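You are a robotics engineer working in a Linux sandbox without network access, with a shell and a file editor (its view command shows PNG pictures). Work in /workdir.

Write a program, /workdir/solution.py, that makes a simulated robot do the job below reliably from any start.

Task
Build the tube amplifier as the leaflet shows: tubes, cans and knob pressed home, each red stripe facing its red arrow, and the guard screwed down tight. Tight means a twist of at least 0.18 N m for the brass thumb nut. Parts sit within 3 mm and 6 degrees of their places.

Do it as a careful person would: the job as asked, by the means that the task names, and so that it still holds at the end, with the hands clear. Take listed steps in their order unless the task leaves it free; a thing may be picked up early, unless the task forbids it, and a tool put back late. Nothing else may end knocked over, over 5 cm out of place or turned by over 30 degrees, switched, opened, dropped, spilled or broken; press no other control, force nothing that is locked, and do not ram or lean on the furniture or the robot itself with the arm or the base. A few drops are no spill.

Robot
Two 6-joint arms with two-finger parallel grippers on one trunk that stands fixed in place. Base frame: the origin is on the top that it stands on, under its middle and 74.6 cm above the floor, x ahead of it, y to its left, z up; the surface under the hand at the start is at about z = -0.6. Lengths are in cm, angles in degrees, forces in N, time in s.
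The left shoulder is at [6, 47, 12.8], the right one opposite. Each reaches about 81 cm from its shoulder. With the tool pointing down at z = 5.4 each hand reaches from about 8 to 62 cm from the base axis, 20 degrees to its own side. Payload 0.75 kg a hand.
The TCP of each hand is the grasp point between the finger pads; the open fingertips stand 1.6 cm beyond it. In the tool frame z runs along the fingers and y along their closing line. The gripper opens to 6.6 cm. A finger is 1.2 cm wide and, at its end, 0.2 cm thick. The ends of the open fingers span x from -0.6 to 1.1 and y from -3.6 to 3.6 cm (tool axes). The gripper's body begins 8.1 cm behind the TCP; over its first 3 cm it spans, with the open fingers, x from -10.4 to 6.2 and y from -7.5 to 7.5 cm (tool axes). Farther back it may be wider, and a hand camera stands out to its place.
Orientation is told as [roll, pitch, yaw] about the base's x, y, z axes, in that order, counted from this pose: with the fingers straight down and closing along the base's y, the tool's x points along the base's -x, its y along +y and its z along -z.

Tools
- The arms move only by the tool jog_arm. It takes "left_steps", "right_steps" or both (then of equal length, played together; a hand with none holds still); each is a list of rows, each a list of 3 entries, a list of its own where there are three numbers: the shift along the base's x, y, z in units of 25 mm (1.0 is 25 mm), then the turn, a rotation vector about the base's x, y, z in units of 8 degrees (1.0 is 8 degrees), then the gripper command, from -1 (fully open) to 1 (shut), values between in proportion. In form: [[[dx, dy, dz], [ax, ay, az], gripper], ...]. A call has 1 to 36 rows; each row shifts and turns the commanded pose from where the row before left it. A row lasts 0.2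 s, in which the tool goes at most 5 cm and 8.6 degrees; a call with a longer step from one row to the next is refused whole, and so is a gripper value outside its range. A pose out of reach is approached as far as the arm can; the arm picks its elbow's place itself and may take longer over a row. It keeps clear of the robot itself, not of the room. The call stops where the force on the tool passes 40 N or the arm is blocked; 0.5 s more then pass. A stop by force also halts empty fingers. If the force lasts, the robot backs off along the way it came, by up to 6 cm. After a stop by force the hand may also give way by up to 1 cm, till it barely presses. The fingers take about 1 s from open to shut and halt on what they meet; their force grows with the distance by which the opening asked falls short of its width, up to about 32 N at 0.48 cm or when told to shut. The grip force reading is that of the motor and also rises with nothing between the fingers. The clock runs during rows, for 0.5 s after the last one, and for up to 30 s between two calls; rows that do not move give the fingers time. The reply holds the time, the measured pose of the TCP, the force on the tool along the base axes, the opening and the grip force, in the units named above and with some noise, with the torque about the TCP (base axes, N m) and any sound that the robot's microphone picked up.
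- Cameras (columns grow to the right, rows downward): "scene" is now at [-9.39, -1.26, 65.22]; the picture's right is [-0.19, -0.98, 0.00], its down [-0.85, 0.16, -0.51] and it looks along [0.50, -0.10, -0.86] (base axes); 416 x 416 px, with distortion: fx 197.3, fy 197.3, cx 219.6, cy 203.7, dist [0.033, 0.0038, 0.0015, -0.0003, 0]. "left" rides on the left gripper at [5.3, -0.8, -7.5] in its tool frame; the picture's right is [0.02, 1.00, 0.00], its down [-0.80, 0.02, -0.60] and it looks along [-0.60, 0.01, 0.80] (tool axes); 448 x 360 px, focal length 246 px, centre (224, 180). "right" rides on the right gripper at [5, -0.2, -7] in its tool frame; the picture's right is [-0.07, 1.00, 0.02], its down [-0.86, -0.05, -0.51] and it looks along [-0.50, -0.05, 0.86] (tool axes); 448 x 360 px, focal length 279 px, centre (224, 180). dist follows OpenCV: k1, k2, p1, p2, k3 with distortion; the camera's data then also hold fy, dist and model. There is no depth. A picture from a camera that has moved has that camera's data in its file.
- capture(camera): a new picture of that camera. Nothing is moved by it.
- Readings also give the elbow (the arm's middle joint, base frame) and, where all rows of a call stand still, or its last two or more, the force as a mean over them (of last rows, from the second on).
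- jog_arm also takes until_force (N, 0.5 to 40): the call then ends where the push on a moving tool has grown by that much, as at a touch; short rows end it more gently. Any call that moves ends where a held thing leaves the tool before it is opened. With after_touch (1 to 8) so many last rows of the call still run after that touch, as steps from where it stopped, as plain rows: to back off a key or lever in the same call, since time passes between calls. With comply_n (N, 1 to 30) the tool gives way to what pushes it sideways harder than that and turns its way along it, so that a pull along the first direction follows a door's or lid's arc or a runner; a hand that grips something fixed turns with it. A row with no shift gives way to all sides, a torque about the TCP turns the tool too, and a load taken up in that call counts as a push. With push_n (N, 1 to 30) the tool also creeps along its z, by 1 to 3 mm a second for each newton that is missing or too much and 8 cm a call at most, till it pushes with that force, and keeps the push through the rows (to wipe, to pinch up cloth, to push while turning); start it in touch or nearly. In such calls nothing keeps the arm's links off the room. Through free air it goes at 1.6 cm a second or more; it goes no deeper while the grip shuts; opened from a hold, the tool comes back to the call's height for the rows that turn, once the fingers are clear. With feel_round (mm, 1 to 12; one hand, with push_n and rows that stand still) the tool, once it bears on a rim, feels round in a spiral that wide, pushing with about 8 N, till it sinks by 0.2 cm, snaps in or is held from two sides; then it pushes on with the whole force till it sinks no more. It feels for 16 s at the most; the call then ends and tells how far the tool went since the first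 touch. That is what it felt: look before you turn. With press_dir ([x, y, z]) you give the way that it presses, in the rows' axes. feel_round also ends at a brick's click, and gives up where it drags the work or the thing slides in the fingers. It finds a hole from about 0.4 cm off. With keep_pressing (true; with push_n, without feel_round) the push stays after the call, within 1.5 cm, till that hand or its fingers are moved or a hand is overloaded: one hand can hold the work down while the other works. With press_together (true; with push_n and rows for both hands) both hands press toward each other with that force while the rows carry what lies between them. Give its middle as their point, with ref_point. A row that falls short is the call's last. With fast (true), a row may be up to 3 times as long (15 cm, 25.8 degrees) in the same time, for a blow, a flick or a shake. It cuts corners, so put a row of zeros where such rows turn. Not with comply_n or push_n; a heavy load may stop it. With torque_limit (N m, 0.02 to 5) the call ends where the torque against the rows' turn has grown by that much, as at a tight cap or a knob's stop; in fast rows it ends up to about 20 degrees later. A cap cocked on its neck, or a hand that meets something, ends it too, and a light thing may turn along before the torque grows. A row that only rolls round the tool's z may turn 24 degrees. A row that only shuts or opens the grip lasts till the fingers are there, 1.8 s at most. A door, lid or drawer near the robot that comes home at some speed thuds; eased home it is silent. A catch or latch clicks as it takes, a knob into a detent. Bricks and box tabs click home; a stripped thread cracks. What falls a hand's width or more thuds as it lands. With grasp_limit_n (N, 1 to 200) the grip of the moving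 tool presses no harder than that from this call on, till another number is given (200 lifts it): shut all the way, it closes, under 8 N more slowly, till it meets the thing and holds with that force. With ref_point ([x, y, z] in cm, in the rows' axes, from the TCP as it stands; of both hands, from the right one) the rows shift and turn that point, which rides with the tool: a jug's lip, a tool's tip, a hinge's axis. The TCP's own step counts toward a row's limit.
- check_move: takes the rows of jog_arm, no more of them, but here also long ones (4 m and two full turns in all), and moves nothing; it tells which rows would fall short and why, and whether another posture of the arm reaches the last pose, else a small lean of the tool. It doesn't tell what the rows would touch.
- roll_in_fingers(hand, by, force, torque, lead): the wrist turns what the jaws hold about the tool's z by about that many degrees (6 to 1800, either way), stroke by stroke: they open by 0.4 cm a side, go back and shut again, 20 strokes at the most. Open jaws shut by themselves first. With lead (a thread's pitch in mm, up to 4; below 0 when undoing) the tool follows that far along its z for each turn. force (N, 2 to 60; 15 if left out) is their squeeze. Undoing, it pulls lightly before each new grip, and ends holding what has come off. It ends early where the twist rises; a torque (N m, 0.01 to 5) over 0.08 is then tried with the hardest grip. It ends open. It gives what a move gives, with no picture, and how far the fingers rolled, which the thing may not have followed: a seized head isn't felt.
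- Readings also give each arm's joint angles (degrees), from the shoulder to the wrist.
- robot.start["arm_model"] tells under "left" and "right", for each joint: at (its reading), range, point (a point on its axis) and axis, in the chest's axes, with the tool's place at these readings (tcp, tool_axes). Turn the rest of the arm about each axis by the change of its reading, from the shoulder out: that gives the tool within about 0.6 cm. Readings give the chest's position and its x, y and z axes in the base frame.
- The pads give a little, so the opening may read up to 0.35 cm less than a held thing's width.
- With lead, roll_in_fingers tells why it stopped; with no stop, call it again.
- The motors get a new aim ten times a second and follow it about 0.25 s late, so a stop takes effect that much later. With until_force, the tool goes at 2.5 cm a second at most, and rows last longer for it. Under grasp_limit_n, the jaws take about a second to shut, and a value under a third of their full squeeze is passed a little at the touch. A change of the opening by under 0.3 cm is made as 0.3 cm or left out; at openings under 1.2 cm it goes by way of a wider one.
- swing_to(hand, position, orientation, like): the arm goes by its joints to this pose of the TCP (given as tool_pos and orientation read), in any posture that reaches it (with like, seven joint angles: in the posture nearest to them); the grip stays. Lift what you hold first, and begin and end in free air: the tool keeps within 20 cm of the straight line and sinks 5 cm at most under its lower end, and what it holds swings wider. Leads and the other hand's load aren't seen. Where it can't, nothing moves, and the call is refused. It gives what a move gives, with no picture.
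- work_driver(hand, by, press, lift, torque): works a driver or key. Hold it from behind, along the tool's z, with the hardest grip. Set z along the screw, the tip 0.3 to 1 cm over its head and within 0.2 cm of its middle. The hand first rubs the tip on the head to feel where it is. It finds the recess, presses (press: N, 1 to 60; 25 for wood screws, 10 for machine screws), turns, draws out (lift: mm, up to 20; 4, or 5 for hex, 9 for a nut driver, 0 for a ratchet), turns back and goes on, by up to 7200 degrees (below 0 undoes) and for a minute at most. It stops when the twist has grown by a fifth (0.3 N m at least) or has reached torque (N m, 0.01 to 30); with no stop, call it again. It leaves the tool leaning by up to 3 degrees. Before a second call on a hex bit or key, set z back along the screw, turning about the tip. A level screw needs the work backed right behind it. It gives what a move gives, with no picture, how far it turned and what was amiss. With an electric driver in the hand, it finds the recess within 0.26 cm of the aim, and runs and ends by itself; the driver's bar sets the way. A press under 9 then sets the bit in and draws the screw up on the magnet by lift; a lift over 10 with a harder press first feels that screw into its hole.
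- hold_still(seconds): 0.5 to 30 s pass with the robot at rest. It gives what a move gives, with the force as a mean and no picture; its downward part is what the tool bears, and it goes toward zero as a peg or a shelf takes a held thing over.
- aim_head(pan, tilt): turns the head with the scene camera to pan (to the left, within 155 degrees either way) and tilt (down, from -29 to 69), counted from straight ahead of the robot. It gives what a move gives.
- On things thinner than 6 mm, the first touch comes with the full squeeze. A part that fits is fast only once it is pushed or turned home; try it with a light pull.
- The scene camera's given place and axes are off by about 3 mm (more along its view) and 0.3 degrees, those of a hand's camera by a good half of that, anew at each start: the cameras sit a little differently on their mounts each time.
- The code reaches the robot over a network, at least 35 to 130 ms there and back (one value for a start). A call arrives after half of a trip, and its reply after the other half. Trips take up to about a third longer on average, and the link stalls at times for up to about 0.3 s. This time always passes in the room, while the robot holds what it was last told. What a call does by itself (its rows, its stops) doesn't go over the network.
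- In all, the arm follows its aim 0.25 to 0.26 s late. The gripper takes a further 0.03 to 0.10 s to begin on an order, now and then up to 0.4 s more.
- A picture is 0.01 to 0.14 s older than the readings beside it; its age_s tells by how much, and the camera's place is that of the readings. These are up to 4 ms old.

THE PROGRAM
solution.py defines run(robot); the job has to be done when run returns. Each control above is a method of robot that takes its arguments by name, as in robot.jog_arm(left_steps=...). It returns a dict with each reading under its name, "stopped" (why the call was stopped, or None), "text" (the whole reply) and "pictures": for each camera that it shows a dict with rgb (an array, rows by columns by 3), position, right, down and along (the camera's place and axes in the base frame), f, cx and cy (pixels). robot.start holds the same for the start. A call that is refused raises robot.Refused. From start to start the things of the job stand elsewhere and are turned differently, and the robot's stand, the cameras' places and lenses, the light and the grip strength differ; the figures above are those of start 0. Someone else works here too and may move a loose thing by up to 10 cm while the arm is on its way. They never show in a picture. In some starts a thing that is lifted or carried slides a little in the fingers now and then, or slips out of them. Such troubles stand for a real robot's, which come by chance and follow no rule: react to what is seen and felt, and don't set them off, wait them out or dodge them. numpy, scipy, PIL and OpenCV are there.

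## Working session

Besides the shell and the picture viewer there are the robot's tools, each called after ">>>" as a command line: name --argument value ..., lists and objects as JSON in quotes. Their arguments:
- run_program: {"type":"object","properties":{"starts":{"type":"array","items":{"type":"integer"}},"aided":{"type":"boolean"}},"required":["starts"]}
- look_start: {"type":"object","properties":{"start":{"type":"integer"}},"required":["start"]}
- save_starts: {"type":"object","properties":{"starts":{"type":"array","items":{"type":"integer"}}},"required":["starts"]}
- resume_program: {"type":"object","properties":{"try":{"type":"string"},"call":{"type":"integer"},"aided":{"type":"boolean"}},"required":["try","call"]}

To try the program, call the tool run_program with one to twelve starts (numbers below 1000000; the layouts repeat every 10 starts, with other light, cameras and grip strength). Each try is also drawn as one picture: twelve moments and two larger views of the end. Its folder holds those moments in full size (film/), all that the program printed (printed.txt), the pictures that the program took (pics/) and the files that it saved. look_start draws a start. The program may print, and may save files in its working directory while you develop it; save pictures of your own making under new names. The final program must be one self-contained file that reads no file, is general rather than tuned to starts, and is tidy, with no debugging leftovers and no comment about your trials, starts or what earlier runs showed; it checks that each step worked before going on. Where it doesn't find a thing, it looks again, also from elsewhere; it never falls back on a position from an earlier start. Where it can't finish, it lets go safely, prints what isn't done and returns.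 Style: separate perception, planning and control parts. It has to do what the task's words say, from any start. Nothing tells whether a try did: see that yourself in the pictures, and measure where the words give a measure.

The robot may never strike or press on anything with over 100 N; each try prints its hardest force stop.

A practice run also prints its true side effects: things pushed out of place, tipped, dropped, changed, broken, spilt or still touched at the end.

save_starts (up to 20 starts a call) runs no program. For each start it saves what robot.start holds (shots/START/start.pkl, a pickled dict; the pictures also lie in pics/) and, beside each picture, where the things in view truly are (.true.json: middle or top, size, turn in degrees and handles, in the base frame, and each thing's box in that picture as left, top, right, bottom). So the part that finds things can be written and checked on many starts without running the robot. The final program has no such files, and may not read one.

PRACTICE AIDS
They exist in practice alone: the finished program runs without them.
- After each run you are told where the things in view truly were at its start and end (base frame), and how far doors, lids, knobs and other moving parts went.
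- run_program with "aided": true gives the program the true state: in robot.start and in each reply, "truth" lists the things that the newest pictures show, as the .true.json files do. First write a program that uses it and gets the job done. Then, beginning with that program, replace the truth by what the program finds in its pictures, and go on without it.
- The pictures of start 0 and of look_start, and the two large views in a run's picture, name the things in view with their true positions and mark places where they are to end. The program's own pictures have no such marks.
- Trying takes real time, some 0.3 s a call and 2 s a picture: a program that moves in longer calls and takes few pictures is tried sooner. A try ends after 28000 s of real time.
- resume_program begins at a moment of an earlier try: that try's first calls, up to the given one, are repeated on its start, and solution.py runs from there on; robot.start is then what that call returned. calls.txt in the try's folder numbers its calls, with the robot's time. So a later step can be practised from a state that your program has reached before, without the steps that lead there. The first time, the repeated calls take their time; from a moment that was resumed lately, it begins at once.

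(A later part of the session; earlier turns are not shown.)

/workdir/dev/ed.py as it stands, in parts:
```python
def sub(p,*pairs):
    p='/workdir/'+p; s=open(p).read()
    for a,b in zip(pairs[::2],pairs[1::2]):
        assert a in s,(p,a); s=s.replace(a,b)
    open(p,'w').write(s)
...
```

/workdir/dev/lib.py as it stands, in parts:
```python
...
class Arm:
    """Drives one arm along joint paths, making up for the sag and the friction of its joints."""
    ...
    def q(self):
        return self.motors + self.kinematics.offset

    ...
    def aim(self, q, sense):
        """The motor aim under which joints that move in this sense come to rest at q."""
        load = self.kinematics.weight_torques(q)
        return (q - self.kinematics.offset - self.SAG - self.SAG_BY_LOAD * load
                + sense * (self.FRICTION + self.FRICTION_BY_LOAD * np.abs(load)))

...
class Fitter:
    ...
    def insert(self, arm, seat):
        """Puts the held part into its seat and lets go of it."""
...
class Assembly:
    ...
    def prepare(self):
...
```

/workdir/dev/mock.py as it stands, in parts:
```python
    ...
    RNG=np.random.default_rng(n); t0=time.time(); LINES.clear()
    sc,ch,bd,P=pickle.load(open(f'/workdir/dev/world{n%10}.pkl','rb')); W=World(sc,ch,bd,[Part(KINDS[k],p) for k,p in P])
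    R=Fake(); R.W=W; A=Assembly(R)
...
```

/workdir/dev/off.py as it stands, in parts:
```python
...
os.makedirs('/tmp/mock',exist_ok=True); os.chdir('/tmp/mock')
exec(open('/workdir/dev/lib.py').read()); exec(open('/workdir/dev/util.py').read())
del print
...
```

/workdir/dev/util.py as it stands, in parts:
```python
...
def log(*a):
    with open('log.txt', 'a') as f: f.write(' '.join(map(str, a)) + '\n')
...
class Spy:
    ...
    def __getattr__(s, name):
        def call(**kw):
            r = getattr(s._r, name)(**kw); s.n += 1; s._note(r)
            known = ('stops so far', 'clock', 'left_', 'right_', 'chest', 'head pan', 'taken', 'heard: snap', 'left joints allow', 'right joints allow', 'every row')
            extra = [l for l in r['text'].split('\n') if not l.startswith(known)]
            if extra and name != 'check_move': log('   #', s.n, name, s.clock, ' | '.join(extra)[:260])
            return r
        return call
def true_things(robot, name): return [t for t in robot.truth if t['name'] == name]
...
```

```bash
cd /workdir && cat src/52_grasps.py src/22_robot.py; cat dev/nl.sh dev/lg.sh dev/sb.sh build.sh
```

```text
# ======================================================================================
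# Planning: how a part gets from where it lies to its seat
# ======================================================================================

def grip_pose(point, lean, reach):
    """The tool in a part's frame, closing along y. It leans from above toward -x, and the
    fingertips reach so far beyond the point."""
    return shift_by(point) @ turn("y", 180 - lean) @ shift(-FINGER_MIDDLE, 0, reach - FINGER[0, 0])


def reach_within(depth, lean):
    """How far fingers that lean may reach if no corner of them is to go deeper than this."""
    return (depth - 0.6 * abs(np.sin(np.radians(lean)))) / np.cos(np.radians(lean))


def grip_styles(kind, scale):
    """Ways to hold a part, apart from its symmetries: tool pose, width, how insecure the hold is,
    and how ill it suits the seating."""
    leans = np.array([-36, -26, -17, -9, 0, 9, 17, 26, 36])
    if kind is GUARD:
        return [(grip_pose([x, 0, 0.25], lean, reach), 2 * scale * GUARD.HALF_WIDTH, cost + (x / 7) ** 2,
                 (lean / 30) ** 2 + (x / 5) ** 2)
                for x in (-8, -4, 0, 4, 8) for lean in leans
                for reach, cost in ((1.0, 0.0), (reach_within(0.2, lean), 1.5 + abs(lean) / 6))]
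    styles = []
    if kind.pins:
        top = max(z1 for z0, _, z1, _, _ in kind.bands() if z1 - z0 > 2)
        styles += [(top - 0.9, lean, 1.0, 0.0, (lean / 18) ** 2) for lean in leans]
        heights = [1.0, top - 0.9]
    elif kind is PILLAR:
        styles += [(9.5, lean, 1.0, 0.0, 1.0) for lean in leans]
        styles += [(height, side * lean, 1.1, 0.0, height / 9) for height in (3.5, 6.5)
                   for side in (-1, 1) for lean in (45, 60, 75)]
        heights = [7.5]
    else:
        middle = kind.length / 2
        styles += [(middle, end + lean, reach_within(scale * middle - 0.35, lean), abs(lean) / 60,
                    np.inf if end else (lean / 18) ** 2) for end in (0, 180) for lean in leans]
        heights = [middle]
    for height, side in itertools.product(heights, (-90, 90)):
        depth = scale * kind.radius_at(height) - 0.3
        styles += [(height, side + lean, reach_within(depth, lean), 0.2 + abs(lean) / 60, np.inf)
                   for lean in (-32, -16, 0, 16, 32)]
        styles += [(height, side, 1.1, 0.0, np.inf), (height, side, 0.3, 1.2, np.inf)]
    return [(grip_pose(scale * height * Z, lean, reach), 2 * scale * kind.radius_at(height), cost, seating)
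            for height, lean, reach, cost, seating in styles]


def shortfall(gaps, least, ample):
    """The cost of gaps: none where they are ample, boundless below the least."""
    return np.where(gaps < least, np.inf, np.clip((ample - gaps) / (ample - least), 0, 1) ** 2)


class Grips:
    """All the ways to hold one kind of part. Arrays have a row for each symmetry and a column
    for each style."""

    def __init__(self, kind, scale):
        body = [solid.scaled(scale) for solid in kind.solids()]
        styles = [style for style in grip_styles(kind, scale) if clearance(carry(style[0], PALM_BALLS), body) > 0.3]
        poses, self.widths, self.costs, self.seating = map(np.array, zip(*styles))
        self.symmetries = sized(kind.symmetries(), scale)
        self.poses = self.symmetries[:, None] @ poses
        self.hand = hand_balls(self.widths.max() + 1.0)
        self.passing = np.array([self.passing_costs(pose).min(0) for pose in poses])

    def passing_costs(self, given):
        """What it costs the other hand to take over with each grip from the given one."""
        giver = carry(given, self.hand)
        gaps = []
        for poses in self.poses:
            taker = carry(poses, self.hand)
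            apart = cdist(taker[..., :3].reshape(-1, 3), giver[:, :3]) - giver[:, 3]
            gaps.append((apart.min(1).reshape(len(poses), -1) - taker[..., 3]).min(1))
        crowding = shortfall(angle_between(axis_of(self.poses), axis_of(given)), 55, 90)
        return 2.0 + self.costs + crowding + 2 * shortfall(np.array(gaps), 0.25, 1.0)


Pick = namedtuple("Pick", "cost part arm grip opening")
Handover = namedtuple("Handover", "cost grip meeting")
Placing = namedtuple("Placing", "cost pose")
Turning = namedtuple("Turning", "cost arm way opening")


def cheapest(options):
    return min(options, key=lambda option: option.cost, default=Placing(np.inf, None))


class Planner:
    """Chooses arms and grips by what they cost on the way to a seat."""

    BACK_OFF = shift(z=-5.5)
    SETTING_DOWN = 2.0
    # how much wider than a part the fingers come down, how far to its side, and the risk of that
    APPROACHES = ((2.0, 0.0, 0.0), (1.0, 0.0, 0.5), (0.5, 0.0, 1.5), (1.0, 0.5, 2.0), (1.0, -0.5, 2.0),
                  (0.6, 0.65, 3.0), (0.6, -0.65, 3.0))

    def __init__(self, arms, world):
        self.arms, self.world = arms, world
        self.known_grips = {}
        spins = twist(np.pad(Rotation.random(500, 0).as_rotvec(degrees=True), ((0, 0), (3, 0))))
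        self.midair = (shift(*grid([20, 27, 34], [-14, 0, 14], [9, 13, 18, 26]))[:, None] @ spins).reshape(-1, 4, 4)

    def grips(self, kind):
        if kind not in self.known_grips:
            self.known_grips[kind] = Grips(kind, self.world.scale)
        return self.known_grips[kind]

    def way_costs(self, arm, stations, opening, solids, least, ample, slack=1.5):
        """What it costs the arm to pass through tool poses (first axis), by gaps and by joint limits."""
        q = arm.kinematics.joints(np.array(stations))
        costs = (shortfall(arm.kinematics.slack(q).min(0), slack, 14)
                 + shortfall(-np.nan_to_num(np.ptp(q, axis=0)[..., 3]), -70, -25))
        usable = np.isfinite(costs)
        gaps = Space(arm.kinematics, solids, opening).gaps(q[:, usable], ample).min(0)
        costs[usable] += shortfall(gaps, least, ample) + 0.15 * effort(q[0, usable] - PARKED)
        return costs

    def seating_costs(self, arm, part, seat, grips, gap=0.1, slack=4.0):
        """What it costs the arm to seat the part when it holds it with each of these grips. The usual
        least gap and slack leave room for a grip that turns out a little otherwise."""
        tools = self.world.seat_pose(seat) @ grips
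        stations = [shift(z=lift) @ tools for lift in np.linspace(0, seat.entry + 1.5, 3)] + [tools @ shift(z=-3)]
        opening = self.grips(part.kind).widths.max() + 0.8
        return 2 * self.way_costs(arm, stations, opening, self.world.obstacles(part), gap, 0.7, slack)

    def prospects(self, part, seat):
        """For each arm and grip, the least cost from holding the part so to having it seated."""
        grips = self.grips(part.kind)
        costs = {}
        for arm in self.arms:
            costs[arm] = grips.seating + self.seating_costs(arm, part, seat, grips.poses)
            if not (part.kind.keyed and part.oriented):
                costs[arm][:] = costs[arm].min(0)
        for giver, taker in [self.arms, self.arms[::-1]] * 2:
            ahead = costs[taker].min(0)
            costs[giver] = np.minimum(costs[giver], (grips.passing + ahead).min(1))
            if part.kind.squat:
                from_above = np.where(np.isfinite(grips.seating), 0, np.inf)
                costs[giver] = np.minimum(costs[giver], from_above + self.SETTING_DOWN + (ahead + grips.costs).min())
        return costs

    def picks(self, part, prospects):
        """Ways to take hold of a part where it rests, the best one first."""
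        grips, world = self.grips(part.kind), self.world
        yielding = [other for other in world.parts if other is not part and other.yields]
        firm, soft = world.obstacles(part, *yielding), [solid for other in yielding for solid in world.shape_of(other)]
        picks = []
        for (room, aside, risk), arm in itertools.product(self.APPROACHES, self.arms):
            if cheapest(picks).cost < risk + min(costs.min() for costs in prospects.values()):
                break
            opening, holds = grips.widths.max() + room, grips.poses @ shift(y=aside)
            tools = part.pose @ holds
            stations = np.array([tools, tools @ shift(z=-1.5), tools @ self.BACK_OFF, shift(z=3) @ tools])
            tipping = 4 * np.maximum(np.abs(tools[..., 2, 1]) - 0.13, 0)
            cramped = np.maximum(18.5 - norm((apply(tools, -7 * Z) - arm.kinematics.shoulder)[..., :2]), 0)
            costs = self.way_costs(arm, stations, opening, firm, -0.12, 0.4)
            costs += prospects[arm] + grips.costs + tipping + 1.5 * cramped + risk
            for index in map(tuple, np.argwhere(costs < costs.min() + 6)):
                brushing = 0.5 - clearance(carry(stations[:2, *index], hand_balls(opening)), soft, 0.5).min()
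                picks.append(Pick(costs[index] + 4 * brushing, part, arm, holds[index], opening))
        return sorted(picks, key=lambda pick: pick.cost)

    def seatings(self, arm, seat):
        """The poses in its seat into which the arm can bring what it holds, however it is turned there."""
        part, grips = arm.load, self.grips(arm.load.kind)
        misfits = untwist((inverse(grips.poses) @ arm.grip).reshape(-1, 4, 4)) / [1, 1, 1, 12, 12, 12]
        style = np.argmin(norm(misfits)) % len(grips.costs)
        costs = grips.seating[style] + self.seating_costs(arm, part, seat, grips.symmetries @ arm.grip, -0.15, -1.0)
        return [Placing(*entry) for entry in zip(costs, self.world.seat_pose(seat) @ grips.symmetries)]

    def seating(self, arm, seat):
        """The best pose in its seat for what the arm holds. The first one has the stripe at the arrow."""
        return cheapest(self.seatings(arm, seat)[:1 if arm.load.oriented else None])

    def pressing(self, part):
        """The best arm and pose for pressing on a part in its seat. A tube's dome is taken between the
        fingertips; on a flat top their lowest corners bear, on a line through its middle."""
        domed = bool(part.kind.wires)
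        top, opening = self.world.scale * (part.kind.length - 0.15 * domed) * Z, 0.8 if domed else 1.3
        holds = np.concatenate([turn("z", np.arange(0, 360, 15)) @ grip_pose(top, lean, 0)
                                @ shift(-0.1 - (0 if domed else 0.5 * np.sign(lean))) for lean in range(-30, 31, 5)])
        stations = [self.world.seat_pose(part.seat) @ holds @ shift(z=-back) for back in (0, 1.5, 3.5)]
        options = []
        for arm in self.arms:
            outward = unit((origin(part.pose) - arm.kinematics.shoulder) * [1, 1, 0])
            costs = (2 * self.way_costs(arm, stations, opening, self.world.obstacles(part), 0.1, 0.7)
                     + (angle_between(axis_of(stations[0]), -Z) / 18) ** 2 + 0.4 * (stations[0][:, :3, 1] @ outward) ** 2)
            options.append(Pick(costs.min(), part, arm, holds[np.argmin(costs)], opening))
        return cheapest(options)

    def roomier_side(self, arm, tool, offset):
        """The offset or its opposite: the one by which the hand has more room to be moved aside."""
        q = arm.kinematics.joints(shift_by([offset, -offset]) @ tool)
        gaps = Space(arm.kinematics, self.world.obstacles(arm.load), arm.opening).gaps(np.nan_to_num(q), 1.0)
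        return (offset, -offset)[np.argmax(np.minimum(gaps, arm.kinematics.slack(q) / 5))]

    def stroke(self, part, arm, q, opening):
        """The longest clockwise turn of the wrist round a part for which there is room and in which the
        pads stay nearly upright: its joint angles on the way."""
        way = np.tile(q, (65, 1))
        way[:, 5] = arm.kinematics.offset[5] + arm.kinematics.side * np.linspace(-160, 160, len(way))
        tools = arm.kinematics.tool(way)
        skew = np.abs(angle_between(tools[:, :3, 1], Z) - 90)
        free = Space(arm.kinematics, self.world.obstacles(part), opening).gaps(way, 0.3) > 0.1
        free &= (skew < max(5, 0.45 * skew.max())) & (np.arange(len(way)) < 60)
        runs = np.split(np.arange(len(way)), np.flatnonzero(~free))
        return way[max((run[free[run]] for run in runs), key=len)[-55:]]

    def turning(self, part):
        """The arm and grip, as upright as can be, with which the wrist turns a part in its seat."""
        opening, top = self.grips(part.kind).widths.max() + 0.9, self.world.scale * part.kind.length
        places = shift(*grid([0, -0.2, 0.2], [0, -0.2, 0.2], [0, 0.8])) @ self.world.seat_pose(part.seat)
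        for lean in np.arange(0, 25, 1.5):
            depth = 1.0 - 0.012 * lean
            holds = (shift(z=top - depth / 2) @ turn("z", np.arange(0, 360, 15)) @ turn("y", 180 - lean)
                     @ shift(z=depth / 2 - FINGER[0, 0]))
            options = []
            for arm in self.arms:
                q = arm.kinematics.joints(places[:, None] @ holds)
                slack = arm.kinematics.slack(q * (1 - Arm.ROLL)).min(0)
                way = self.stroke(part, arm, q[0, np.argmax(slack)], opening) if slack.max() > -0.3 else []
                if len(way) > 8:
                    options.append(Turning(-slack.max(), arm, way, opening))
            if options:
                return cheapest(options)
        raise Setback(f"no hand can turn the {part.kind.name}")

    def resting_places(self, arm):
        """Poses on free, level ground at which the arm can leave what it holds, the best one first."""
        part, world = arm.load, self.world
        symmetries = self.grips(part.kind).symmetries
        attitudes = np.concatenate([sized(poses[0], world.scale) @ symmetries for _, poses in part.kind.attitudes()])
        attitude = attitudes[np.argmin(axis_of(attitudes @ arm.grip)[:, 2])]
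        body = landmarks(part.kind, world.scale, attitude)
        if part.kind is GUARD:
            attitude = shift(z=-body[:, 2].min()) @ attitude
        spots = free_spots(world, (29, 0), (12, 44), [part], 2.0)
        poses = shift_by(spots)[:, None] @ turn("z", np.arange(0, 360, 30)) @ attitude
        rim = apply(poses @ inverse(attitude), body + unit(body - body[0]))
        level = np.abs(world.ground(rim) - spots[:, None, None, 2]).max(-1) < 0.1
        poses = poses[level]
        room = clearance(carry(poses, world.balls_of(part)), STAND + world.fixtures()[2:] + world.shapes(part), 4.0)
        stations = [poses @ arm.grip, poses @ arm.grip @ self.BACK_OFF]
        costs = (3 * shortfall(room, 0.5, 4.0)
                 + self.way_costs(arm, stations, arm.opening + 1.2, world.obstacles(part), -0.9, 0.3)
                 + np.max([norm(origin(poses) - other.kinematics.shoulder) for other in self.arms], 0) / 8)
        return [Placing(costs[k], poses[k]) for k in np.argsort(costs)[:np.isfinite(costs).sum()]]

    def setting_down(self, arm, prospects):
        """The best place to leave the held part for a new grip, by what it costs from there on."""
        part, held_at, options = arm.load, arm.load.pose, []
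        for place in self.resting_places(arm):
            if len(options) < 3 and all(norm(origin(place.pose - other.pose)) > 5 for other in options):
                part.pose = place.pose
                options.append(Placing(self.SETTING_DOWN + cheapest(self.picks(part, prospects)).cost, place.pose))
        part.pose = held_at
        return cheapest(options)

    def meeting(self, giver, taker, grip):
        """The cheapest pose of the part, low over the open table, at which both hands can hold it."""
        part = giver.load
        poses = self.midair @ shift_by(-origin(grip))
        costs = origin(poses @ grip)[:, 2] / 12
        holds = ((giver, giver.grip), (taker, grip))
        for arm, hold in holds:
            q = arm.kinematics.joints(poses @ hold)
            costs += shortfall(arm.kinematics.slack(q), 6, 25) + 0.4 * effort(np.nan_to_num(q - PARKED))
        order = np.argsort(costs)[:min(np.isfinite(costs).sum(), 700)]
        poses, costs = poses[order], costs[order]
        solids = self.world.obstacles(part)
        for arm, hold in holds:
            costs += self.way_costs(arm, [poses @ hold, poses @ hold @ self.BACK_OFF], 5.0, solids, 1.7, 3.0)
        return cheapest(map(Placing, costs + self.holding_costs(giver, poses), poses))

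    def holding_costs(self, arm, poses):
        """How ill poses suit the held part, by its room and by what its hand's camera has behind it."""
        part, world = arm.load, self.world
        middles = apply(poses, landmarks(part.kind, world.scale, np.eye(4))[0])
        return (shortfall(clearance(carry(poses, world.balls_of(part)), world.obstacles(part)), 2.0, 3.0)
                + 0.7 * world.clutter(middles, unit(origin(poses @ arm.grip @ arm.mount) - middles)))

    def showing(self, arm, sides):
        """The best pose in which to show the held part to the other hand's camera. One of the
        sides, given in the tool's frame, is to face upward before a plain backdrop."""
        part, world = arm.load, self.world
        poses = self.midair @ shift_by(-landmarks(part.kind, world.scale, np.eye(4))[0])
        q = arm.kinematics.joints(poses @ arm.grip)
        watcher = next(other for other in self.arms if other is not arm)
        options = []
        for side in sides:
            ways = (poses @ arm.grip)[:, :3, :3] @ side
            usable = (ways[:, 2] > 0.5) & (arm.kinematics.slack(q) > 5)
            middles, ways, shown = origin(self.midair[usable]), ways[usable], poses[usable]
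            costs = (self.way_costs(arm, [shown @ arm.grip], arm.opening, world.obstacles(part), 1.7, 3.0)
                     + self.holding_costs(arm, shown) + 1.5 * world.clutter(middles, ways) + middles[:, 2] / 12
                     + 0.3 * effort(q[usable] - arm.q) - 0.5 * dot(ways, unit(watcher.kinematics.shoulder - middles)))
            options += map(Placing, costs, shown)
        return cheapest(options)

    def handover(self, giver, taker, prospects):
        """The best way to pass the part on."""
        grips = self.grips(giver.load.kind)
        costs = (grips.passing_costs(giver.grip) + prospects[taker]).ravel()
        options = []
        for index in np.argsort(costs)[:min(np.isfinite(costs).sum(), 40)]:
            grip = grips.poses.reshape(-1, 4, 4)[index]
            extra, meeting = self.meeting(giver, taker, grip)
            if np.isfinite(extra):
                options.append(Handover(costs[index] + 0.3 * extra, grip, meeting))
            if len(options) == 5:
                break
        return cheapest(options)
# ======================================================================================
# Models: the robot
# ======================================================================================

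FULL_OPENING = 6.6
PARKED = np.array([0.0, -25.0, 95.0, 0.0, 100.0, 0.0])
# cross-sections of a finger in the tool frame: z, least and greatest x, thickness
FINGER = np.array([[1.6, -0.2, 1.0, 0.25], [0.0, -0.8, 1.4, 0.8], [-2.0, -1.6, 2.0, 1.65],
                   [-4.6, -2.7, 2.8, 2.6], [-7.5, -2.0, 2.0, 2.6]])
FINGER_MIDDLE = 0.3
# balls (x, y, z, radius) that cover a link with some room to spare
PALM_BALLS = np.array([[x, y, -10.0, 2.4] for x in (-1.1, 1.1) for y in (-6.3, -3.8, -1.3, 1.3, 3.8, 6.3)]
                      + [[5.0, -0.4, -8.2, 2.0], [-4.5, 0, -11.5, 2.6], [-8.2, -1.1, -11.2, 3.2],
                         [-8.2, 1.1, -11.2, 3.2], [0, 0, -13.0, 4.6], [0, 0, -17.0, 4.6], [0, 0, -20.0, 4.6]])
PALM = box([-10.4, -7.5, -14], [6.5, 7.5, -7])
FOREARM_BALLS = np.array([[0, 0, z, 4.6] for z in np.arange(0.0, 27.0, 4.3)])


def finger_corners(opening, side):
    return np.array([[x, side * (opening / 2 + y), z]
                     for z, low, high, thickness in FINGER[:4] for x in (low, high) for y in (0, thickness)])


def finger_balls(opening):
    balls = []
    for z in (1.42, 1.0, 0.45, -0.25, -1.2, -2.4, -4.2, -6.2):
        low, high, thickness = (np.interp(-z, -FINGER[:, 0], FINGER[:, k]) for k in (1, 2, 3))
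        radius = thickness / 2
        balls += [[x, side * (opening / 2 + radius), z, radius * 1.1] for side in (-1, 1)
                  for x in np.linspace(low + radius * 0.8, high - radius * 0.8, 3)]
    return np.array(balls)


def hand_balls(opening):
    return np.concatenate([finger_balls(opening), PALM_BALLS])


def arm_solids(kinematics, q):
    """A roomy hull of an arm, for the other one to keep clear of."""
    _, upper, fore, _, wrist, tool = kinematics.links(q)
    hand = [box([-4, -7.5, -7], [4, 7.5, 3]), PALM.grown(1.0)]
    return [beam(origin(upper), origin(fore), 7), beam(origin(fore), origin(wrist), 5.5),
            beam(origin(wrist), apply(tool, -12 * Z), 5.5)] + [solid.moved(tool) for solid in hand]


# the head's post and the turrets of the arms
STAND = [post(-2, 0, 7, -2, 5), post(-3, 0, 7, 5, 80)] + [
    solid for y in (-47, 47) for solid in (post(6, y, 9.0, -2, 2.2), post(6, y, 7.5, 0, 17))]
#!/bin/sh
awk "/^== thumb nut by $2/{p=1} p" /workdir/runs/$1/log.txt | grep -E "${3:-  turn|^==|SETBACK|  screw|  tw|released|skipped|misfit}" | sed 's/  */ /g; s/\([^0-9]\)0\./\1./g; s/\[ /[/g; s/ \]/]/g; s/-\. /0 /g; s/^ turn//' | cut -c1-130
#!/bin/sh
sed 's/  */ /g; s/\[ /[/g; s/ \]/]/g; s/\([^0-9]\)0\.\([0-9]\)/\1.\2/g' /workdir/runs/$1/log.txt | cut -c1-${2:-260}
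#!/bin/sh
for d in /workdir/runs/$1_start*; do echo "--- $(basename $d)"; grep -E '^(==|SETBACK|END|Trace|rss)' $d/log.txt | sed "s/'//g; s/^SETBACK/  !/; s/^== \(.*\) \([0-9]*\) \([0-9]*\)\.[0-9] \([0-9]*\)$/\1@\2,\3s/; s/thumb //; s/ tube//; s/ by//" | awk '/^  !/{printf "\n%s\n",$0; next}{printf "%s | ",$0}' | grep -v '^$' | cut -c1-${2:-330}; done
#!/bin/sh
# no arguments: the clean program; otherwise the debug lines stay and the given files are appended
cd /workdir
python3 - "$@" <<'PY'
import sys, glob
src=[open(f).read().strip('\n') for f in sorted(glob.glob('src/*.py'))]
text='\n\n\n'.join(src+[open(f).read().strip('\n') for f in sys.argv[1:]])+'\n'
if len(sys.argv)==1: text=''.join(l for l in text.splitlines(True) if not l.rstrip().endswith('#dev'))
open('solution.py','w').write(text)
open('dev/lib.py','w').write('\n\n\n'.join(src)+'\n')
compile(text,'solution.py','exec')
PY
```

```bash
cd /workdir && ls runs | tail -12; for d in runs/024_*; do echo $d; grep -c "" $d/calls.txt; done; tail -8 runs/024_start30/calls.txt | cut -c1-400; cat dev/e14.py
```

```text
023_start26
023_start27
023_start28
024_start30
024_start31
024_start34
024_start38
024_start44
024_start45
024_start47
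024_start48
025_start34
runs/024_start30
42
runs/024_start31
851
runs/024_start34
2119
runs/024_start38
14
runs/024_start44
40
runs/024_start45
59
runs/024_start47
935
runs/024_start48
41
35 67.2 s jog_arm
36 67.3 s check_move
37 69.0 s jog_arm
38 69.2 s capture
39 69.6 s check_move
40 72.8 s jog_arm
41 73.0 s check_move
42 73.2 s check_move
@guarded
def run(robot):
    A = Assembly(robot); arm = A.rig.arms['left']
    for a in A.rig.arms.values(): a.follow([PARKED], rest=3)
    arm.anchor(); rng = np.random.default_rng(1)
    def st(t): log(t, 'q', arm.q.round(2), 'cmd-aim', (arm.command - arm.aim(arm.q, arm.sense)).round(2), np.round(arm.reply['left_force']))
    for k in range(8):
        q = PARKED + rng.uniform(-1, 1, 6) * [30, 15, 25, 70, 18, 150]
        path = arm.paced(np.array([arm.q, q]), 3.5); path = path[np.linspace(0, len(path) - 1, min(len(path), 30)).round().astype(int)]
        t = robot.check_move(left_steps=arm.rows(np.array([arm.command, *arm.aim(path, 0)])))['text']
        if 'short' in t: log(t[:250])
        arm.follow([q], rest=3); st('travel')
    far = np.array([10, 30, 36, 1, 100, 0.])
    arm.follow([far], rest=3); st('far'); arm.anchor(); st('anchored')
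    for k in range(2):
        arm.roll(40, speed=2.2, torque_limit=0.02); st('rolled')
        arm.read(robot.hold_still(seconds=1)); st('held')
        if k: arm.relax(); st('relaxed')
        else: arm.strain = None
        arm.follow([far - [0, 4, 4, 4, 4, 4]], 1, rest=3); st('up')
        arm.follow([far], 1, rest=3); st('down'); arm.anchor()
    for q in ([10, 10, 70, 0, 119, 0], [10, 10, 70, 0, 123, 0], [10, 10, 70, 0, 12, 0], [10, 30, 19, 0, 90, 0], [10, 10, 70, 0, 90, 171]):
        path = np.linspace(arm.q, q, 12)[1:]
        log(q, robot.check_move(left_steps=arm.rows(np.array([arm.command, *arm.aim(path, 0)])))['text'][:200].replace('\n', '|'))
```

```bash
cd /workdir && cat dev/ed.py && python3 - <<'E'
import sys; sys.path.insert(0,'/workdir/dev'); from ed import *
sub('dev/util.py', """            return r
        return call""", """            if name == 'check_move' and 'short' in r['text']: log('   #', s.n, 'check', len(list(kw.values())[0]), r['text'][:330].replace('\\n', '|'))
            if s.clock > CAP[0]: raise RuntimeError('time cap')
            return r
        return call
CAP = [4200]""")
E
cat > dev/e15.py <<'E'
@guarded
def run(robot):
    CAP[0] = 130
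    A = Assembly(robot)
    adm = Arm.admits
    def admits(self, w):
        r = adm(self, w)
        if not r: log('   rej', self.hand, self.q.round(), (self.command - self.aim(self.q, self.sense)).round(1), np.round(w))
        return r
    Arm.admits = admits
    A.prepare()
E
./build.sh dev/util.py dev/e15.py; sed -n 95,188p src/10_geometry.py
```

```text
def sub(p,*pairs):
    p='/workdir/'+p; s=open(p).read()
    for a,b in zip(pairs[::2],pairs[1::2]):
        assert a in s,(p,a); s=s.replace(a,b)
    open(p,'w').write(s)
def cut(p,a,b,new):
    p='/workdir/'+p; s=open(p).read(); i=s.index(a); j=s.index(b,i+1) if b else len(s)
    open(p,'w').write(s[:i]+new+s[j:])

def axis_of(pose):
    return pose[..., :3, 2]


def frame(point, z_axis, x_hint):
    """The pose at a point with this z axis and its x axis nearest to the hint."""
    z_axis = unit(z_axis)
    y_axis = unit(np.cross(z_axis, x_hint))
    out = shift_by(point)
    out[:3, :3] = np.column_stack([np.cross(y_axis, z_axis), y_axis, z_axis])
    return out


def grid(*ranges):
    """All combinations of the given values, as one flat array for each range."""
    return [values.ravel() for values in np.meshgrid(*ranges, indexing="ij")]


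class Kinematics:
    """One arm. Joint angles are true ones; the motors read them with an offset."""

    UPPER_ARM = (5.955, 30.0)
    FOREARM = 30.0
    HAND = 19.97
    LOW = np.array([-170.0, -98.0, 19.0, -170.0, 12.0, -171.0])
    HIGH = np.array([170.0, 67.0, 172.0, 170.0, 119.0, 171.0])
    # link, mass in kg, centre of mass in the link's frame
    MASSES = ((1, 0.79, (2, 0, 20.6)), (2, 0.32, (0, 0, 10.5)), (3, 0.41, (0, 0, -4.9)),
              (4, 0.115, (0, 0, 4.7)), (5, 0.6, (-1.0, 0, -9.0)))

    def __init__(self, hand, start):
        self.side = 1.0 if hand == "right" else -1.0
        self.shoulder = np.array(start["arm_model"][hand]["point"][1]) + [0, 0, 12.8]
        self.offset = np.zeros(6)
        self.foot = shift_by(self.shoulder)

    def links(self, q):
        """Poses of turret, upper arm, forearm, forearm's end, wrist and tool."""
        q = np.moveaxis(np.asarray(q, float), -1, 0)
        turret = self.foot @ turn("z", self.side * q[0])
        upper = turret @ turn("y", q[1])
        fore = upper @ shift(self.UPPER_ARM[0], 0, self.UPPER_ARM[1]) @ turn("y", q[2])
        end = fore @ shift(z=self.FOREARM) @ turn("z", self.side * q[3])
        wrist = end @ turn("y", q[4])
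        tool = wrist @ shift(z=self.HAND) @ turn("z", self.side * q[5])
        return turret, upper, fore, end, wrist, tool

    def tool(self, q):
        return self.links(q)[5]

    def joints(self, tool):
        """Joint angles for tool poses; NaN where the wrist is out of reach."""
        tool = inverse(self.foot) @ tool
        reach = origin(tool) - self.HAND * axis_of(tool)
        swing, radius = heading(reach), norm(reach[..., :2])
        upper, kink = np.hypot(*self.UPPER_ARM), np.arctan2(*self.UPPER_ARM)
        cosine = (dot(reach, reach) - upper ** 2 - self.FOREARM ** 2) / (2 * upper * self.FOREARM)
        bend = np.arccos(np.where(np.abs(cosine) <= 1, cosine, np.nan))
        lean = np.arctan2(radius, reach[..., 2]) - np.arctan2(
            self.FOREARM * np.sin(bend), upper + self.FOREARM * np.cos(bend))
        rest = turn("y", -np.degrees(lean + bend)) @ turn("z", -swing) @ tool
        return np.stack([
            self.side * swing, np.degrees(lean - kink), np.degrees(bend + kink),
            self.side * heading(rest[..., :3, 2]),
            np.degrees(np.arccos(np.clip(rest[..., 2, 2], -1, 1))),
            self.side * np.degrees(np.arctan2(rest[..., 2, 1], -rest[..., 2, 0]))], -1)

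    def slack(self, q):
        """Degrees left to the nearest joint limit; negative where out of reach."""
        motors = q - self.offset
        return np.nan_to_num(np.minimum(motors - self.LOW, self.HIGH - motors).min(-1), nan=-99.0)

    def jacobian(self, q, point=None):
        """Shift of a point on the tool (cm) and turn of the tool (rad) for a radian of each joint."""
        links = self.links(q)
        point = origin(links[5]) if point is None else point
        axes = np.array([link[:3, 1] if j in (1, 2, 4) else self.side * link[:3, 2]
                         for j, link in enumerate(links)])
        levers = point - np.array([origin(link) for link in links])
        return np.vstack([np.cross(axes, levers).T, axes.T])

    def weight_torques(self, q):
        """What the arm's own weight puts on each joint, in N m."""
        links = self.links(q)
        torques = np.zeros(np.shape(q))
        for carrier, mass, centre in self.MASSES:
            place = apply(links[carrier], centre)
            for j in range(1, carrier + 1):
                axis = links[j][..., :3, 1] if j in (1, 2, 4) else self.side * axis_of(links[j])
                lever = place - origin(links[j])
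                torques[..., j] += 0.0981 * mass * (lever[..., 0] * axis[..., 1]
                                                    - lever[..., 1] * axis[..., 0])
        return torques
```

>>> run_program --starts '[30,38,44,45]' --aided true

```text
start 30: the program ran to its end; ended at 68 s after 38 calls; force stops 0; side effects: none; picture: runs/026_start30/film.png
truly, at the start (base frame, cm): amplifier chassis middle [41.1, -12.3, 8.8], turned 102.0 degrees; guard pillar middle [47.3, -33.2, 5.5], turned -23.0 degrees; guard pillar middle [49.8, -38.2, 5.5], turned 105.0 degrees; tube guard middle [28.2, -37.3, 2.0], turned 92.0 degrees; large vacuum tube middle [45.4, 13.1, 1.9], turned 160.0 degrees; large vacuum tube middle [41.4, 25.6, 1.9], turned -1.0 degrees; small vacuum tube middle [23.5, 0.7, 1.4], turned -48.0 degrees; small vacuum tube middle [18.9, 14.1, 0.4], turned 175.0 degrees; capacitor can middle [48.6, 7.9, 1.6], turned 26.0 degrees; capacitor can middle [24.8, -8.6, 1.6], turned 79.0 degrees; brass thumb nut middle [24.0, -43.5, 1.2], turned -147.0 degrees; brass thumb nut middle [20.5, -14.8, 0.2], turned -1.0 degrees; volume knob middle [15.7, 18.8, 0.3], turned 43.0 degrees; amplifier project board middle [38.1, -10.8, 0.9], turned -88.0 degrees; amplifier leaflet middle [66.6, 5.3, 12.3], turned -90.0 degrees
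truly, at the end (base frame, cm): amplifier chassis middle [41.1, -12.3, 8.8], turned 102.0 degrees; guard pillar middle [47.3, -33.2, 5.5], turned -23.0 degrees; guard pillar middle [49.8, -38.2, 5.5], turned 105.0 degrees; tube guard middle [28.2, -37.3, 2.0], turned 92.0 degrees; large vacuum tube middle [45.4, 13.1, 1.9], turned 160.0 degrees; large vacuum tube middle [41.4, 25.6, 1.9], turned -1.0 degrees; small vacuum tube middle [23.5, 0.7, 1.4], turned -48.0 degrees; small vacuum tube middle [18.9, 14.1, 0.4], turned 175.0 degrees; capacitor can middle [48.6, 7.9, 1.6], turned 26.0 degrees; capacitor can middle [24.8, -8.6, 1.6], turned 79.0 degrees; brass thumb nut middle [24.0, -43.5, 1.2], turned -147.0 degrees; brass thumb nut middle [20.5, -14.8, 0.2], turned -1.0 degrees; volume knob middle [15.7, 18.8, 0.3], turned 43.0 degrees; amplifier project board middle [38.1, -10.8, 0.9], turned -88.0 degrees; amplifier leaflet middle [66.6, 5.3, 12.3], turned -90.0 degrees; duster middle [33.9, -66.9, 0.9], its own corners [[28.1, -65.1, 0.6], [29.0, -73.2, -0.5], [41.8, -60.1, -0.5], [36.3, -53.1, -0.3]], 32% lying open

start 38: the program ran to its end; ended at 20 s after 14 calls; force stops 0; side effects: none; picture: runs/026_start38/film.png
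truly, at the start (base frame, cm): amplifier chassis middle [42.5, 6.3, 8.8], turned 104.0 degrees; guard pillar middle [48.2, -17.3, 5.6], turned -92.0 degrees; guard pillar middle [46.4, -23.6, 5.6], turned 92.0 degrees; tube guard middle [28.3, -23.7, 2.2], turned 93.0 degrees; large vacuum tube middle [40.4, 28.4, 2.1], turned 159.0 degrees; large vacuum tube middle [42.6, 36.8, 2.1], turned 171.0 degrees; small vacuum tube middle [23.8, 16.1, 1.6], turned -112.0 degrees; small vacuum tube middle [19.1, 20.6, 1.1], turned -32.0 degrees; capacitor can middle [34.7, 22.7, 3.8], turned -25.0 degrees; capacitor can middle [17.2, 34.5, 0.8], turned -110.0 degrees; brass thumb nut middle [39.9, -18.0, 1.3], turned 167.0 degrees; brass thumb nut middle [33.2, -33.5, 1.3], turned 33.0 degrees; volume knob middle [15.4, 25.6, 0.5], turned -108.0 degrees; duster middle [34.3, -53.7, 1.1], its own corners [[28.4, -51.9, 0.8], [29.4, -60.0, -0.3], [42.0, -46.8, -0.3], [36.4, -39.8, -0.2]], 32% lying open; purple band t-shirt middle [29.6, 61.7, 4.0], its own corners (two of the hem, then the upper outer ends) [[16.6, 61.1, 0.0], [30.3, 64.2, -0.2], [19.9, 49.0, -0.3], [21.4, 67.7, -0.3]], the middle of its top edge [42.6, 59.4, 0.1], 13% lying open; amplifier leaflet middle [66.6, 17.4, 12.7], turned -89.0 degrees
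truly, at the end (base frame, cm): amplifier chassis middle [42.5, 6.3, 8.8], turned 104.0 degrees; guard pillar middle [48.2, -17.3, 5.6], turned -92.0 degrees; guard pillar middle [46.4, -23.6, 5.6], turned 92.0 degrees; tube guard middle [28.3, -23.7, 2.2], turned 93.0 degrees; large vacuum tube middle [40.4, 28.4, 2.1], turned 159.0 degrees; large vacuum tube middle [42.6, 36.8, 2.1], turned 171.0 degrees; small vacuum tube middle [23.8, 16.1, 1.6], turned -112.0 degrees; small vacuum tube middle [19.1, 20.6, 1.1], turned -32.0 degrees; capacitor can middle [34.7, 22.7, 3.8], turned -25.0 degrees; capacitor can middle [17.2, 34.5, 0.8], turned -110.0 degrees; brass thumb nut middle [39.9, -18.0, 1.3], turned 167.0 degrees; brass thumb nut middle [33.2, -33.5, 1.3], turned 33.0 degrees; volume knob middle [15.4, 25.6, 0.5], turned -108.0 degrees; amplifier project board middle [37.7, 2.5, 1.1], turned -87.0 degrees; amplifier leaflet middle [66.6, 17.4, 12.7], turned -89.0 degrees; duster middle [34.3, -53.7, 1.1], its own corners [[28.4, -51.9, 0.8], [29.4, -60.0, -0.3], [42.0, -46.8, -0.3], [36.4, -39.8, -0.2]], 32% lying open

start 44: the program ran to its end; ended at 131 s after 71 calls; force stops 0; side effects: none; picture: runs/026_start44/film.png
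truly, at the start (base frame, cm): amplifier chassis middle [40.2, 12.2, 8.4], turned -85.0 degrees; guard pillar middle [45.1, -14.6, 5.2], turned -15.0 degrees; guard pillar middle [43.5, -21.6, 5.2], turned -178.0 degrees; tube guard middle [26.5, -17.4, 1.8], turned 87.0 degrees; large vacuum tube middle [43.9, 31.0, 1.7], turned 31.0 degrees; large vacuum tube middle [41.0, 47.1, 1.6], turned 131.0 degrees; small vacuum tube middle [17.2, 19.8, 0.3], turned -140.0 degrees; small vacuum tube middle [15.2, 28.8, 0.3], turned -14.0 degrees; capacitor can middle [46.4, 35.9, 1.5], turned -68.0 degrees; capacitor can middle [18.1, 15.4, 0.5], turned -1.0 degrees; brass thumb nut middle [38.2, -28.1, 1.0], turned -40.0 degrees; brass thumb nut middle [32.1, -20.4, 1.0], turned 139.0 degrees; volume knob middle [24.0, 10.1, 1.1], turned 81.0 degrees; amplifier project board middle [36.9, 7.7, 0.7], turned -90.0 degrees; amplifier leaflet middle [66.2, 25.9, 13.0], turned -90.0 degrees
truly, at the end (base frame, cm): amplifier chassis middle [40.2, 12.2, 8.4], turned -85.0 degrees; guard pillar middle [45.1, -14.6, 5.2], turned -15.0 degrees; guard pillar middle [43.5, -21.6, 5.2], turned -178.0 degrees; tube guard middle [26.5, -17.4, 1.8], turned 87.0 degrees; large vacuum tube middle [43.9, 31.0, 1.7], turned 31.0 degrees; large vacuum tube middle [41.0, 47.1, 1.6], turned 131.0 degrees; small vacuum tube middle [17.2, 19.8, 0.3], turned -140.0 degrees; small vacuum tube middle [15.2, 28.8, 0.3], turned -14.0 degrees; capacitor can middle [46.4, 35.9, 1.5], turned -68.0 degrees; capacitor can middle [18.1, 15.4, 0.5], turned -1.0 degrees; brass thumb nut middle [38.2, -28.1, 1.0], turned -40.0 degrees; brass thumb nut middle [32.1, -20.4, 1.0], turned 139.0 degrees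; volume knob middle [24.0, 10.1, 1.1], turned 81.0 degrees; amplifier project board middle [36.9, 7.7, 0.7], turned -90.0 degrees; duster middle [30.9, -48.2, 0.8], its own corners [[25.1, -46.2, 0.5], [25.8, -54.4, -0.6], [39.0, -41.7, -0.6], [33.7, -34.5, -0.5]], 32% lying open

start 45: the program ran to its end; ended at 100 s after 59 calls; force stops 0; side effects: none; picture: runs/026_start45/film.png
truly, at the start (base frame, cm): amplifier chassis middle [40.9, -8.7, 8.7], turned -86.0 degrees; guard pillar middle [46.6, -27.9, 5.4], turned -93.0 degrees; guard pillar middle [45.2, -37.8, 5.4], turned -92.0 degrees; tube guard middle [26.3, -33.8, 1.9], turned 90.0 degrees; large vacuum tube middle [43.8, 29.1, 1.8], turned -81.0 degrees; large vacuum tube middle [48.2, 13.3, 1.8], turned 85.0 degrees; small vacuum tube middle [19.0, 6.4, 0.8], turned -86.0 degrees; small vacuum tube middle [17.0, -9.4, 0.3], turned -76.0 degrees; capacitor can middle [42.9, 21.8, 1.5], turned 48.0 degrees; capacitor can middle [24.9, -9.3, 1.5], turned -101.0 degrees; brass thumb nut middle [17.9, -15.0, 0.1], turned -152.0 degrees; brass thumb nut middle [35.1, -40.6, 1.1], turned 2.0 degrees; volume knob middle [18.3, 3.2, 0.2], turned -13.0 degrees; amplifier project board middle [37.5, -7.7, 0.8], turned -90.0 degrees; amplifier leaflet middle [66.5, 11.6, 13.3], turned -89.0 degrees; duster middle [31.1, -63.7, 0.8], its own corners [[25.4, -61.6, 0.5], [25.9, -69.7, -0.7], [39.2, -57.1, -0.7], [34.0, -49.9, -0.5]], 32% lying open
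truly, at the end (base frame, cm): amplifier chassis middle [40.9, -8.7, 8.7], turned -86.0 degrees; guard pillar middle [46.6, -27.9, 5.4], turned -93.0 degrees; guard pillar middle [45.2, -37.8, 5.4], turned -92.0 degrees; tube guard middle [26.3, -33.8, 1.9], turned 90.0 degrees; large vacuum tube middle [43.8, 29.1, 1.8], turned -81.0 degrees; large vacuum tube middle [48.2, 13.3, 1.8], turned 85.0 degrees; small vacuum tube middle [19.0, 6.4, 0.8], turned -86.0 degrees; small vacuum tube middle [17.0, -9.4, 0.3], turned -76.0 degrees; capacitor can middle [42.9, 21.8, 1.5], turned 48.0 degrees; capacitor can middle [24.9, -9.3, 1.5], turned -101.0 degrees; brass thumb nut middle [17.9, -15.0, 0.1], turned -152.0 degrees; brass thumb nut middle [35.1, -40.6, 1.1], turned 2.0 degrees; volume knob middle [18.3, 3.2, 0.2], turned -13.0 degrees; amplifier leaflet middle [66.5, 11.6, 13.3], turned -89.0 degrees; amplifier project board middle [37.5, -7.7, 0.8], turned -90.0 degrees; duster middle [31.1, -63.7, 0.8], its own corners [[25.4, -61.6, 0.5], [25.9, -69.7, -0.7], [39.2, -57.1, -0.7], [34.0, -49.9, -0.5]], 32% lying open
```

```bash
cd /workdir && for s in 30 38 44 45; do echo "-- $s"; grep -A2 -E "check [0-9]" runs/026_start$s/log.txt | sed 's/  */ /g' | cut -c1-380 | head -9; done
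```

```text
-- 30
 # 37 check 10 left hand would fall short: row 9 (row 9: the arm is stretched; short by 0.5 cm and 1.0 degrees; no clear posture reaches the last pose from here; it does with the tool turned by [-9.0, -9.0, 8.0] degrees about the base axes)
 rej left [ 36. 11. 83. 38. 61. -131.] [ 0.2 -0.2 2.5 1.3 -3.2 -2.1] [[ 42. 46. 24. 30. 91. -129.]]
 # 38 check 30 left hand would fall short: row 30 (row 30: the arm is stretched; short by 2.5 cm and 7.0 degrees; no clear posture reaches the last pose from here; it does with the tool turned by [-9.0, -9.0, 8.0] degrees about the base axes)
 rej left [ 36. 11. 83. 38. 61. -131.] [ 0.2 -0.2 2.5 1.3 -3.2 -2.1] [[ 0. -25. 95. 0. 100. 0.]
 [ 42. 46. 24. 30. 91. -129.]]
-- 38
 # 13 check 3 left hand would fall short: row 1 (row 1: the arm is stretched; short by 0.9 cm and 1.0 degrees; no clear posture reaches the last pose from here; it does with the tool turned by [-11.0, -10.0, 0.0] degrees about the base axes)
 rej left [ 46. 42. 15. 4. 115. 137.] [-0.3 -4.2 9.6 1.1 -5.5 0.1] [[ 47. 38. 23. 4. 111. 138.]]
 # 14 check 30 left hand would fall short: row 1 (row 1: the arm is stretched; short by 1.9 cm and 2.0 degrees; no clear posture reaches the last pose from here; it does with the tool turned by [-11.0, -10.0, 0.0] degrees about the base axes)
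 rej left [ 46. 42. 15. 4. 115. 137.] [-0.3 -4.2 9.6 1.1 -5.5 0.1] [[ 0. -25. 95. 0. 100. 0.]
 [ 47. 38. 23. 4. 111. 138.]]
-- 44
-- 45
 # 58 check 3 left hand would fall short: row 1 (row 1: the arm is stretched; short by 1.2 cm and 1.0 degrees; another posture of the arm reaches the last pose)
 rej left [ 38. 44. 25. 27. 92. -127.] [-1.4 -4.5 13.3 2.8 -7. -4.3] [[ 39. 39. 36. 31. 88. -134.]]
 # 59 check 30 left hand would fall short: row 1, 2, 3 (row 1: the arm is stretched; short by 2.2 cm and 2.0 degrees; another posture of the arm reaches the last pose)
 rej left [ 38. 44. 25. 27. 92. -127.] [-1.4 -4.5 13.3 2.8 -7. -4.3] [[ 0. -25. 95. 0. 100. 0.]
 [ 39. 39. 36. 31. 88. -134.]]
```

```bash
cd /workdir && dev/nl.sh 024_start31 V4 | head -24; echo; dev/nl.sh 024_start34 V1 | head -40; grep -B12 -A3 "SETBACK" runs/024_start31/log.txt | sed 's/  */ /g' | cut -c1-200 | grep -A14 "released" | tail -22
```

```text
== thumb nut by V4 638 955.9 64
 released T[0 0 .5] t0 y-121
 screw left 270.0 0 [55. 5. 93. . 83. 132.]
 .02 [-.02 -.01 .14] [. -.04 .1] [-.08 -.02 .16] [-.2 -.3 .6 .3 -.5] T[0 .1 .5] t0 y-31
 -.05 [.03 .02 -.05] [.03 -.02 -.07] [-.05 -.09 .01] [-.2 .1 . .1 -.] T[0 0 .4] t0 y59
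 .01 [0 -.01 .03] [.04 0 .04] [-.04 -.09 .11] [-.1 .1 . -.2 -.] T[0 0 .3] t0 y149
 -.02 [-.03 0 .11] [-.04 0 -.03] [-.07 -.01 .02] [. -.1 .3 -.1 -.3] T[0 0 .2] t0 y-121
 .06 [-.02 .03 .12] [.01 .01 .1] [-.02 -.08 .16] [0 .3 -.2 -.2 .2] T[0 0 .1] t0 y-32
 .14 [-.04 -.01 -.03] [-.04 -.02 -.03] [-.05 -.01 .01] [.1 -.1 .3 -.1 -.3] T[0 0 .1] t0 y59
 -.05 [.02 -.02 .01] [-.03 . -.] [-.04 -.04 .06] [-.2 . .1 .2 -.2] T[0 0 -.] t0 y149
 tw [.35 .4 .43]
 .44 [-.02 .05 .03] [-.03 -.02 .02] [-.05 -.02 .05] [. -.1 .2 -.1 -.2] T[0 0 -.] t0 y-12
 tw [.11 .08 .1 .17 .29 .37 .42]
 .38 [-.01 .05 -.11] [-.01 -.03 -.12] [-.17 -.04 -.13] [. -.3 .4 -.4 -.3] T[0 0 -.] t0 y-13
 screwed T[0 0 -.] t0 y-13
 misfit [.04 .09 1.01] T[0 0 -.] t0 y-13

== thumb nut by V1 359 608.8 28
 released T[. . .5] t0 y53
 screw left 270.0 0 [36. 11. 87. 1. 83. 137.]
 .13 [-.04 .04 .04] [-.02 .09 .04] [-.04 .08 .08] [-.1 0 .1 . -.1] T[. . .5] t0 y143
 .05 [-.04 -.04 .] [.03 .07 .] [-.03 .01 .05] [-.1 .1 . . .] T[-.1 . .4] t0 y-127
 .13 [-.01 -.05 -.] [.04 .05 -.] [-.02 -.02 .05] [0 .1 0 -.2 .1] T[. . .3] t0 y-36
 -.02 [-.02 -.04 -.09] [-.05 .01 -.08] [-.03 .05 -.04] [-.1 0 .1 .3 -.1] T[. . .2] t0 y53
 -.11 [-.03 .08 .06] [-.05 .03 .06] [-.1 .16 .07] [0 . 0 .3 .4] T[-.1 -.1 .2] t0 y141
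 .11 [0 -.01 .07] [.02 .17 .09] [-.12 .06 .09] [-.3 -.1 .2 . -.2] T[-.1 -.1 .1] t0 y-128
 -.01 [-.02 -.03 -.03] [-.03 -.02 -.05] [-.1 . -.01] [-.2 -.2 .4 .3 -.3] T[-.1 -.1 -.] t0 y-38
 .06 [. .06 -.04] [.02 . -.05] [-.11 -.12 .03] [-.3 -.1 .2 .1 -.3] T[-.2 -.1 -.] t0 y52
 tw [.22 .22 .27 .31 .3 .33]
 .3 [-.05 -.01 .01] [-.04 -.01 .] [-.12 0 .01] [-.1 .3 -.3 .1 .6] T[-.1 -.1 -.1] t0 y-64
 tw [.24 .27 .27 .06 .07 .08 .08 .13 .17 .19 .06]
 .05 [.05 .03 .02] [.08 -.01 .02] [.48 .27 .] [.2 -.2 .2 1. -.6] T[-.1 -.1 -.1] t0 y-64
 tw [.24 .25 .03 .07 .1 .12 .15 .18 .19 .02 .18]
 .18 [-.05 -.03 -.08] [-.01 .02 -.09] [.46 .3 -.13] [.3 0 0 .9 -.4] T[-.1 -.1 -.1] t0 y-65
 tw [.22 .24 .02 .05 .09 .1 .13 .15 -.03 .01 -.03]
 -.04 [.03 .01 -.17] [.02 .03 -.17] [1.17 .57 -.53] [.8 -.1 -.5 1.6 -.9] T[-.2 . -.1] t0 y-65
 tw [.27 .26 .26 .02 .07 .09 .13 .15 .19 .2 .07]
 .04 [-.05 .03 -.] [-.06 -.02 -.] [.4 .25 -.06] [.1 . -.2 1.2 -.2] T[-.1 . -.1] t0 y-66
 tw [.33 .27 .26 .23 .07 .05 .1 .14 .14 .18 .18]
 .12 [-.03 .02 -.14] [-.09 -.02 -.09] [.28 .2 -.15] [.2 0 -.1 .9 -.2] T[-.1 -.1 -.1] t0 y-67
 tw [.27 .27 .16 .05 .06 .11 .15 .17 .21 .12 .03]
 .06 [-.04 .01 .11] [.04 -.01 .09] [.48 .32 .05] [.3 0 -.1 1. -.2] T[-.1 -.1 -.1] t0 y-67
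 tw [.32 .31 .31]
 .29 [-.01 -.01 -.09] [-.05 -.02 -.14] [-.01 .02 -.13] [0 0 .1 .3 -.1] T[-.1 -.1 -.1] t0 y-68
 screwed T[-.1 -.1 -.1] t0 y-68
SETBACK 741 54 the thumb nut by V1 is not home ['secure']
 screw left 270.0 0 [36. 10. 87. 1. 83. 137.]
 tw [.32 .33 .28 .24 .23 .18 .18 .18 .09 .06 -.]
 -.02 [-.03 .01 -.01] [-.03 . -.01] [-.05 -.03 -.04] [-.2 . -.1 .2 .] T[0 0 -.1] t0 y-68
 tw [.33 .39 .36]
 .36 [-.01 .03 -.13] [-.01 0 -.17] [.07 . -.17] [0 . 0 .3 -.1] T[0 0 -.1] t0 y-69
 tw [.24 .29 .26 .26 .16 .17 .12 .08 .08 .03 .02]
 -.03 [-.02 .01 .13] [-.05 .01 .14] [-.29 -.11 .11] [-.5 -.2 .2 .4 -.] T[0 0 -.1] t0 y-69
 tw [.31 .36 .31]
 .32 [-.02 .06 -.14] [-.02 .02 -.14] [.06 .03 -.15] [-.1 0 0 .3 -.1] T[0 0 -.1] t0 y-69
 tw [.28 .35 .33]
 .29 [-.01 -.02 -.14] [-.03 .03 -.14] [.03 .03 -.15] [0 . 0 .2 -.1] T[0 0 -.1] t0 y-70
 released T[-0. 0. 0.5] t0 y-24
 screw left 55.0 10 [45. 43. 33. -0. 94. 32.]
SETBACK 626 64 the left arm found no free way ['secure', 'screw_down', 'reach', 'travel']
 chassis [-0.02 -0.04 0.01 0.01 -0.02 0.05] 0.88 187 C[37.2, 10.9] 156.0 W[37.2 10.7 5.5] 155.4
 screw left 55.0 10 [45. 43. 33. -0. 94. 32.]
SETBACK 632 64 the left arm found no free way ['secure', 'screw_down', 'reach', 'travel']
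 chassis [-0.04 -0.03 0.01 -0. -0.01 -0.08] 0.89 186 C[37.2, 10.9] 156.0 W[37.2 10.7 5.5] 155.4
 screw left 55.0 10 [45. 43. 33. -0. 94. 32.]
SETBACK 638 64 the left arm found no free way ['secure', 'screw_down', 'reach', 'travel']
== thumb nut by V4 638 955.9 64
 chassis [-0. -0.05 0.01 0.05 -0. -0.03] 0.97 180 C[37.2, 10.9] 156.0 W[37.2 10.7 5.5] 155.4
 confirm 0.68 [ 0.03 -0.03 -0.03] 2
```

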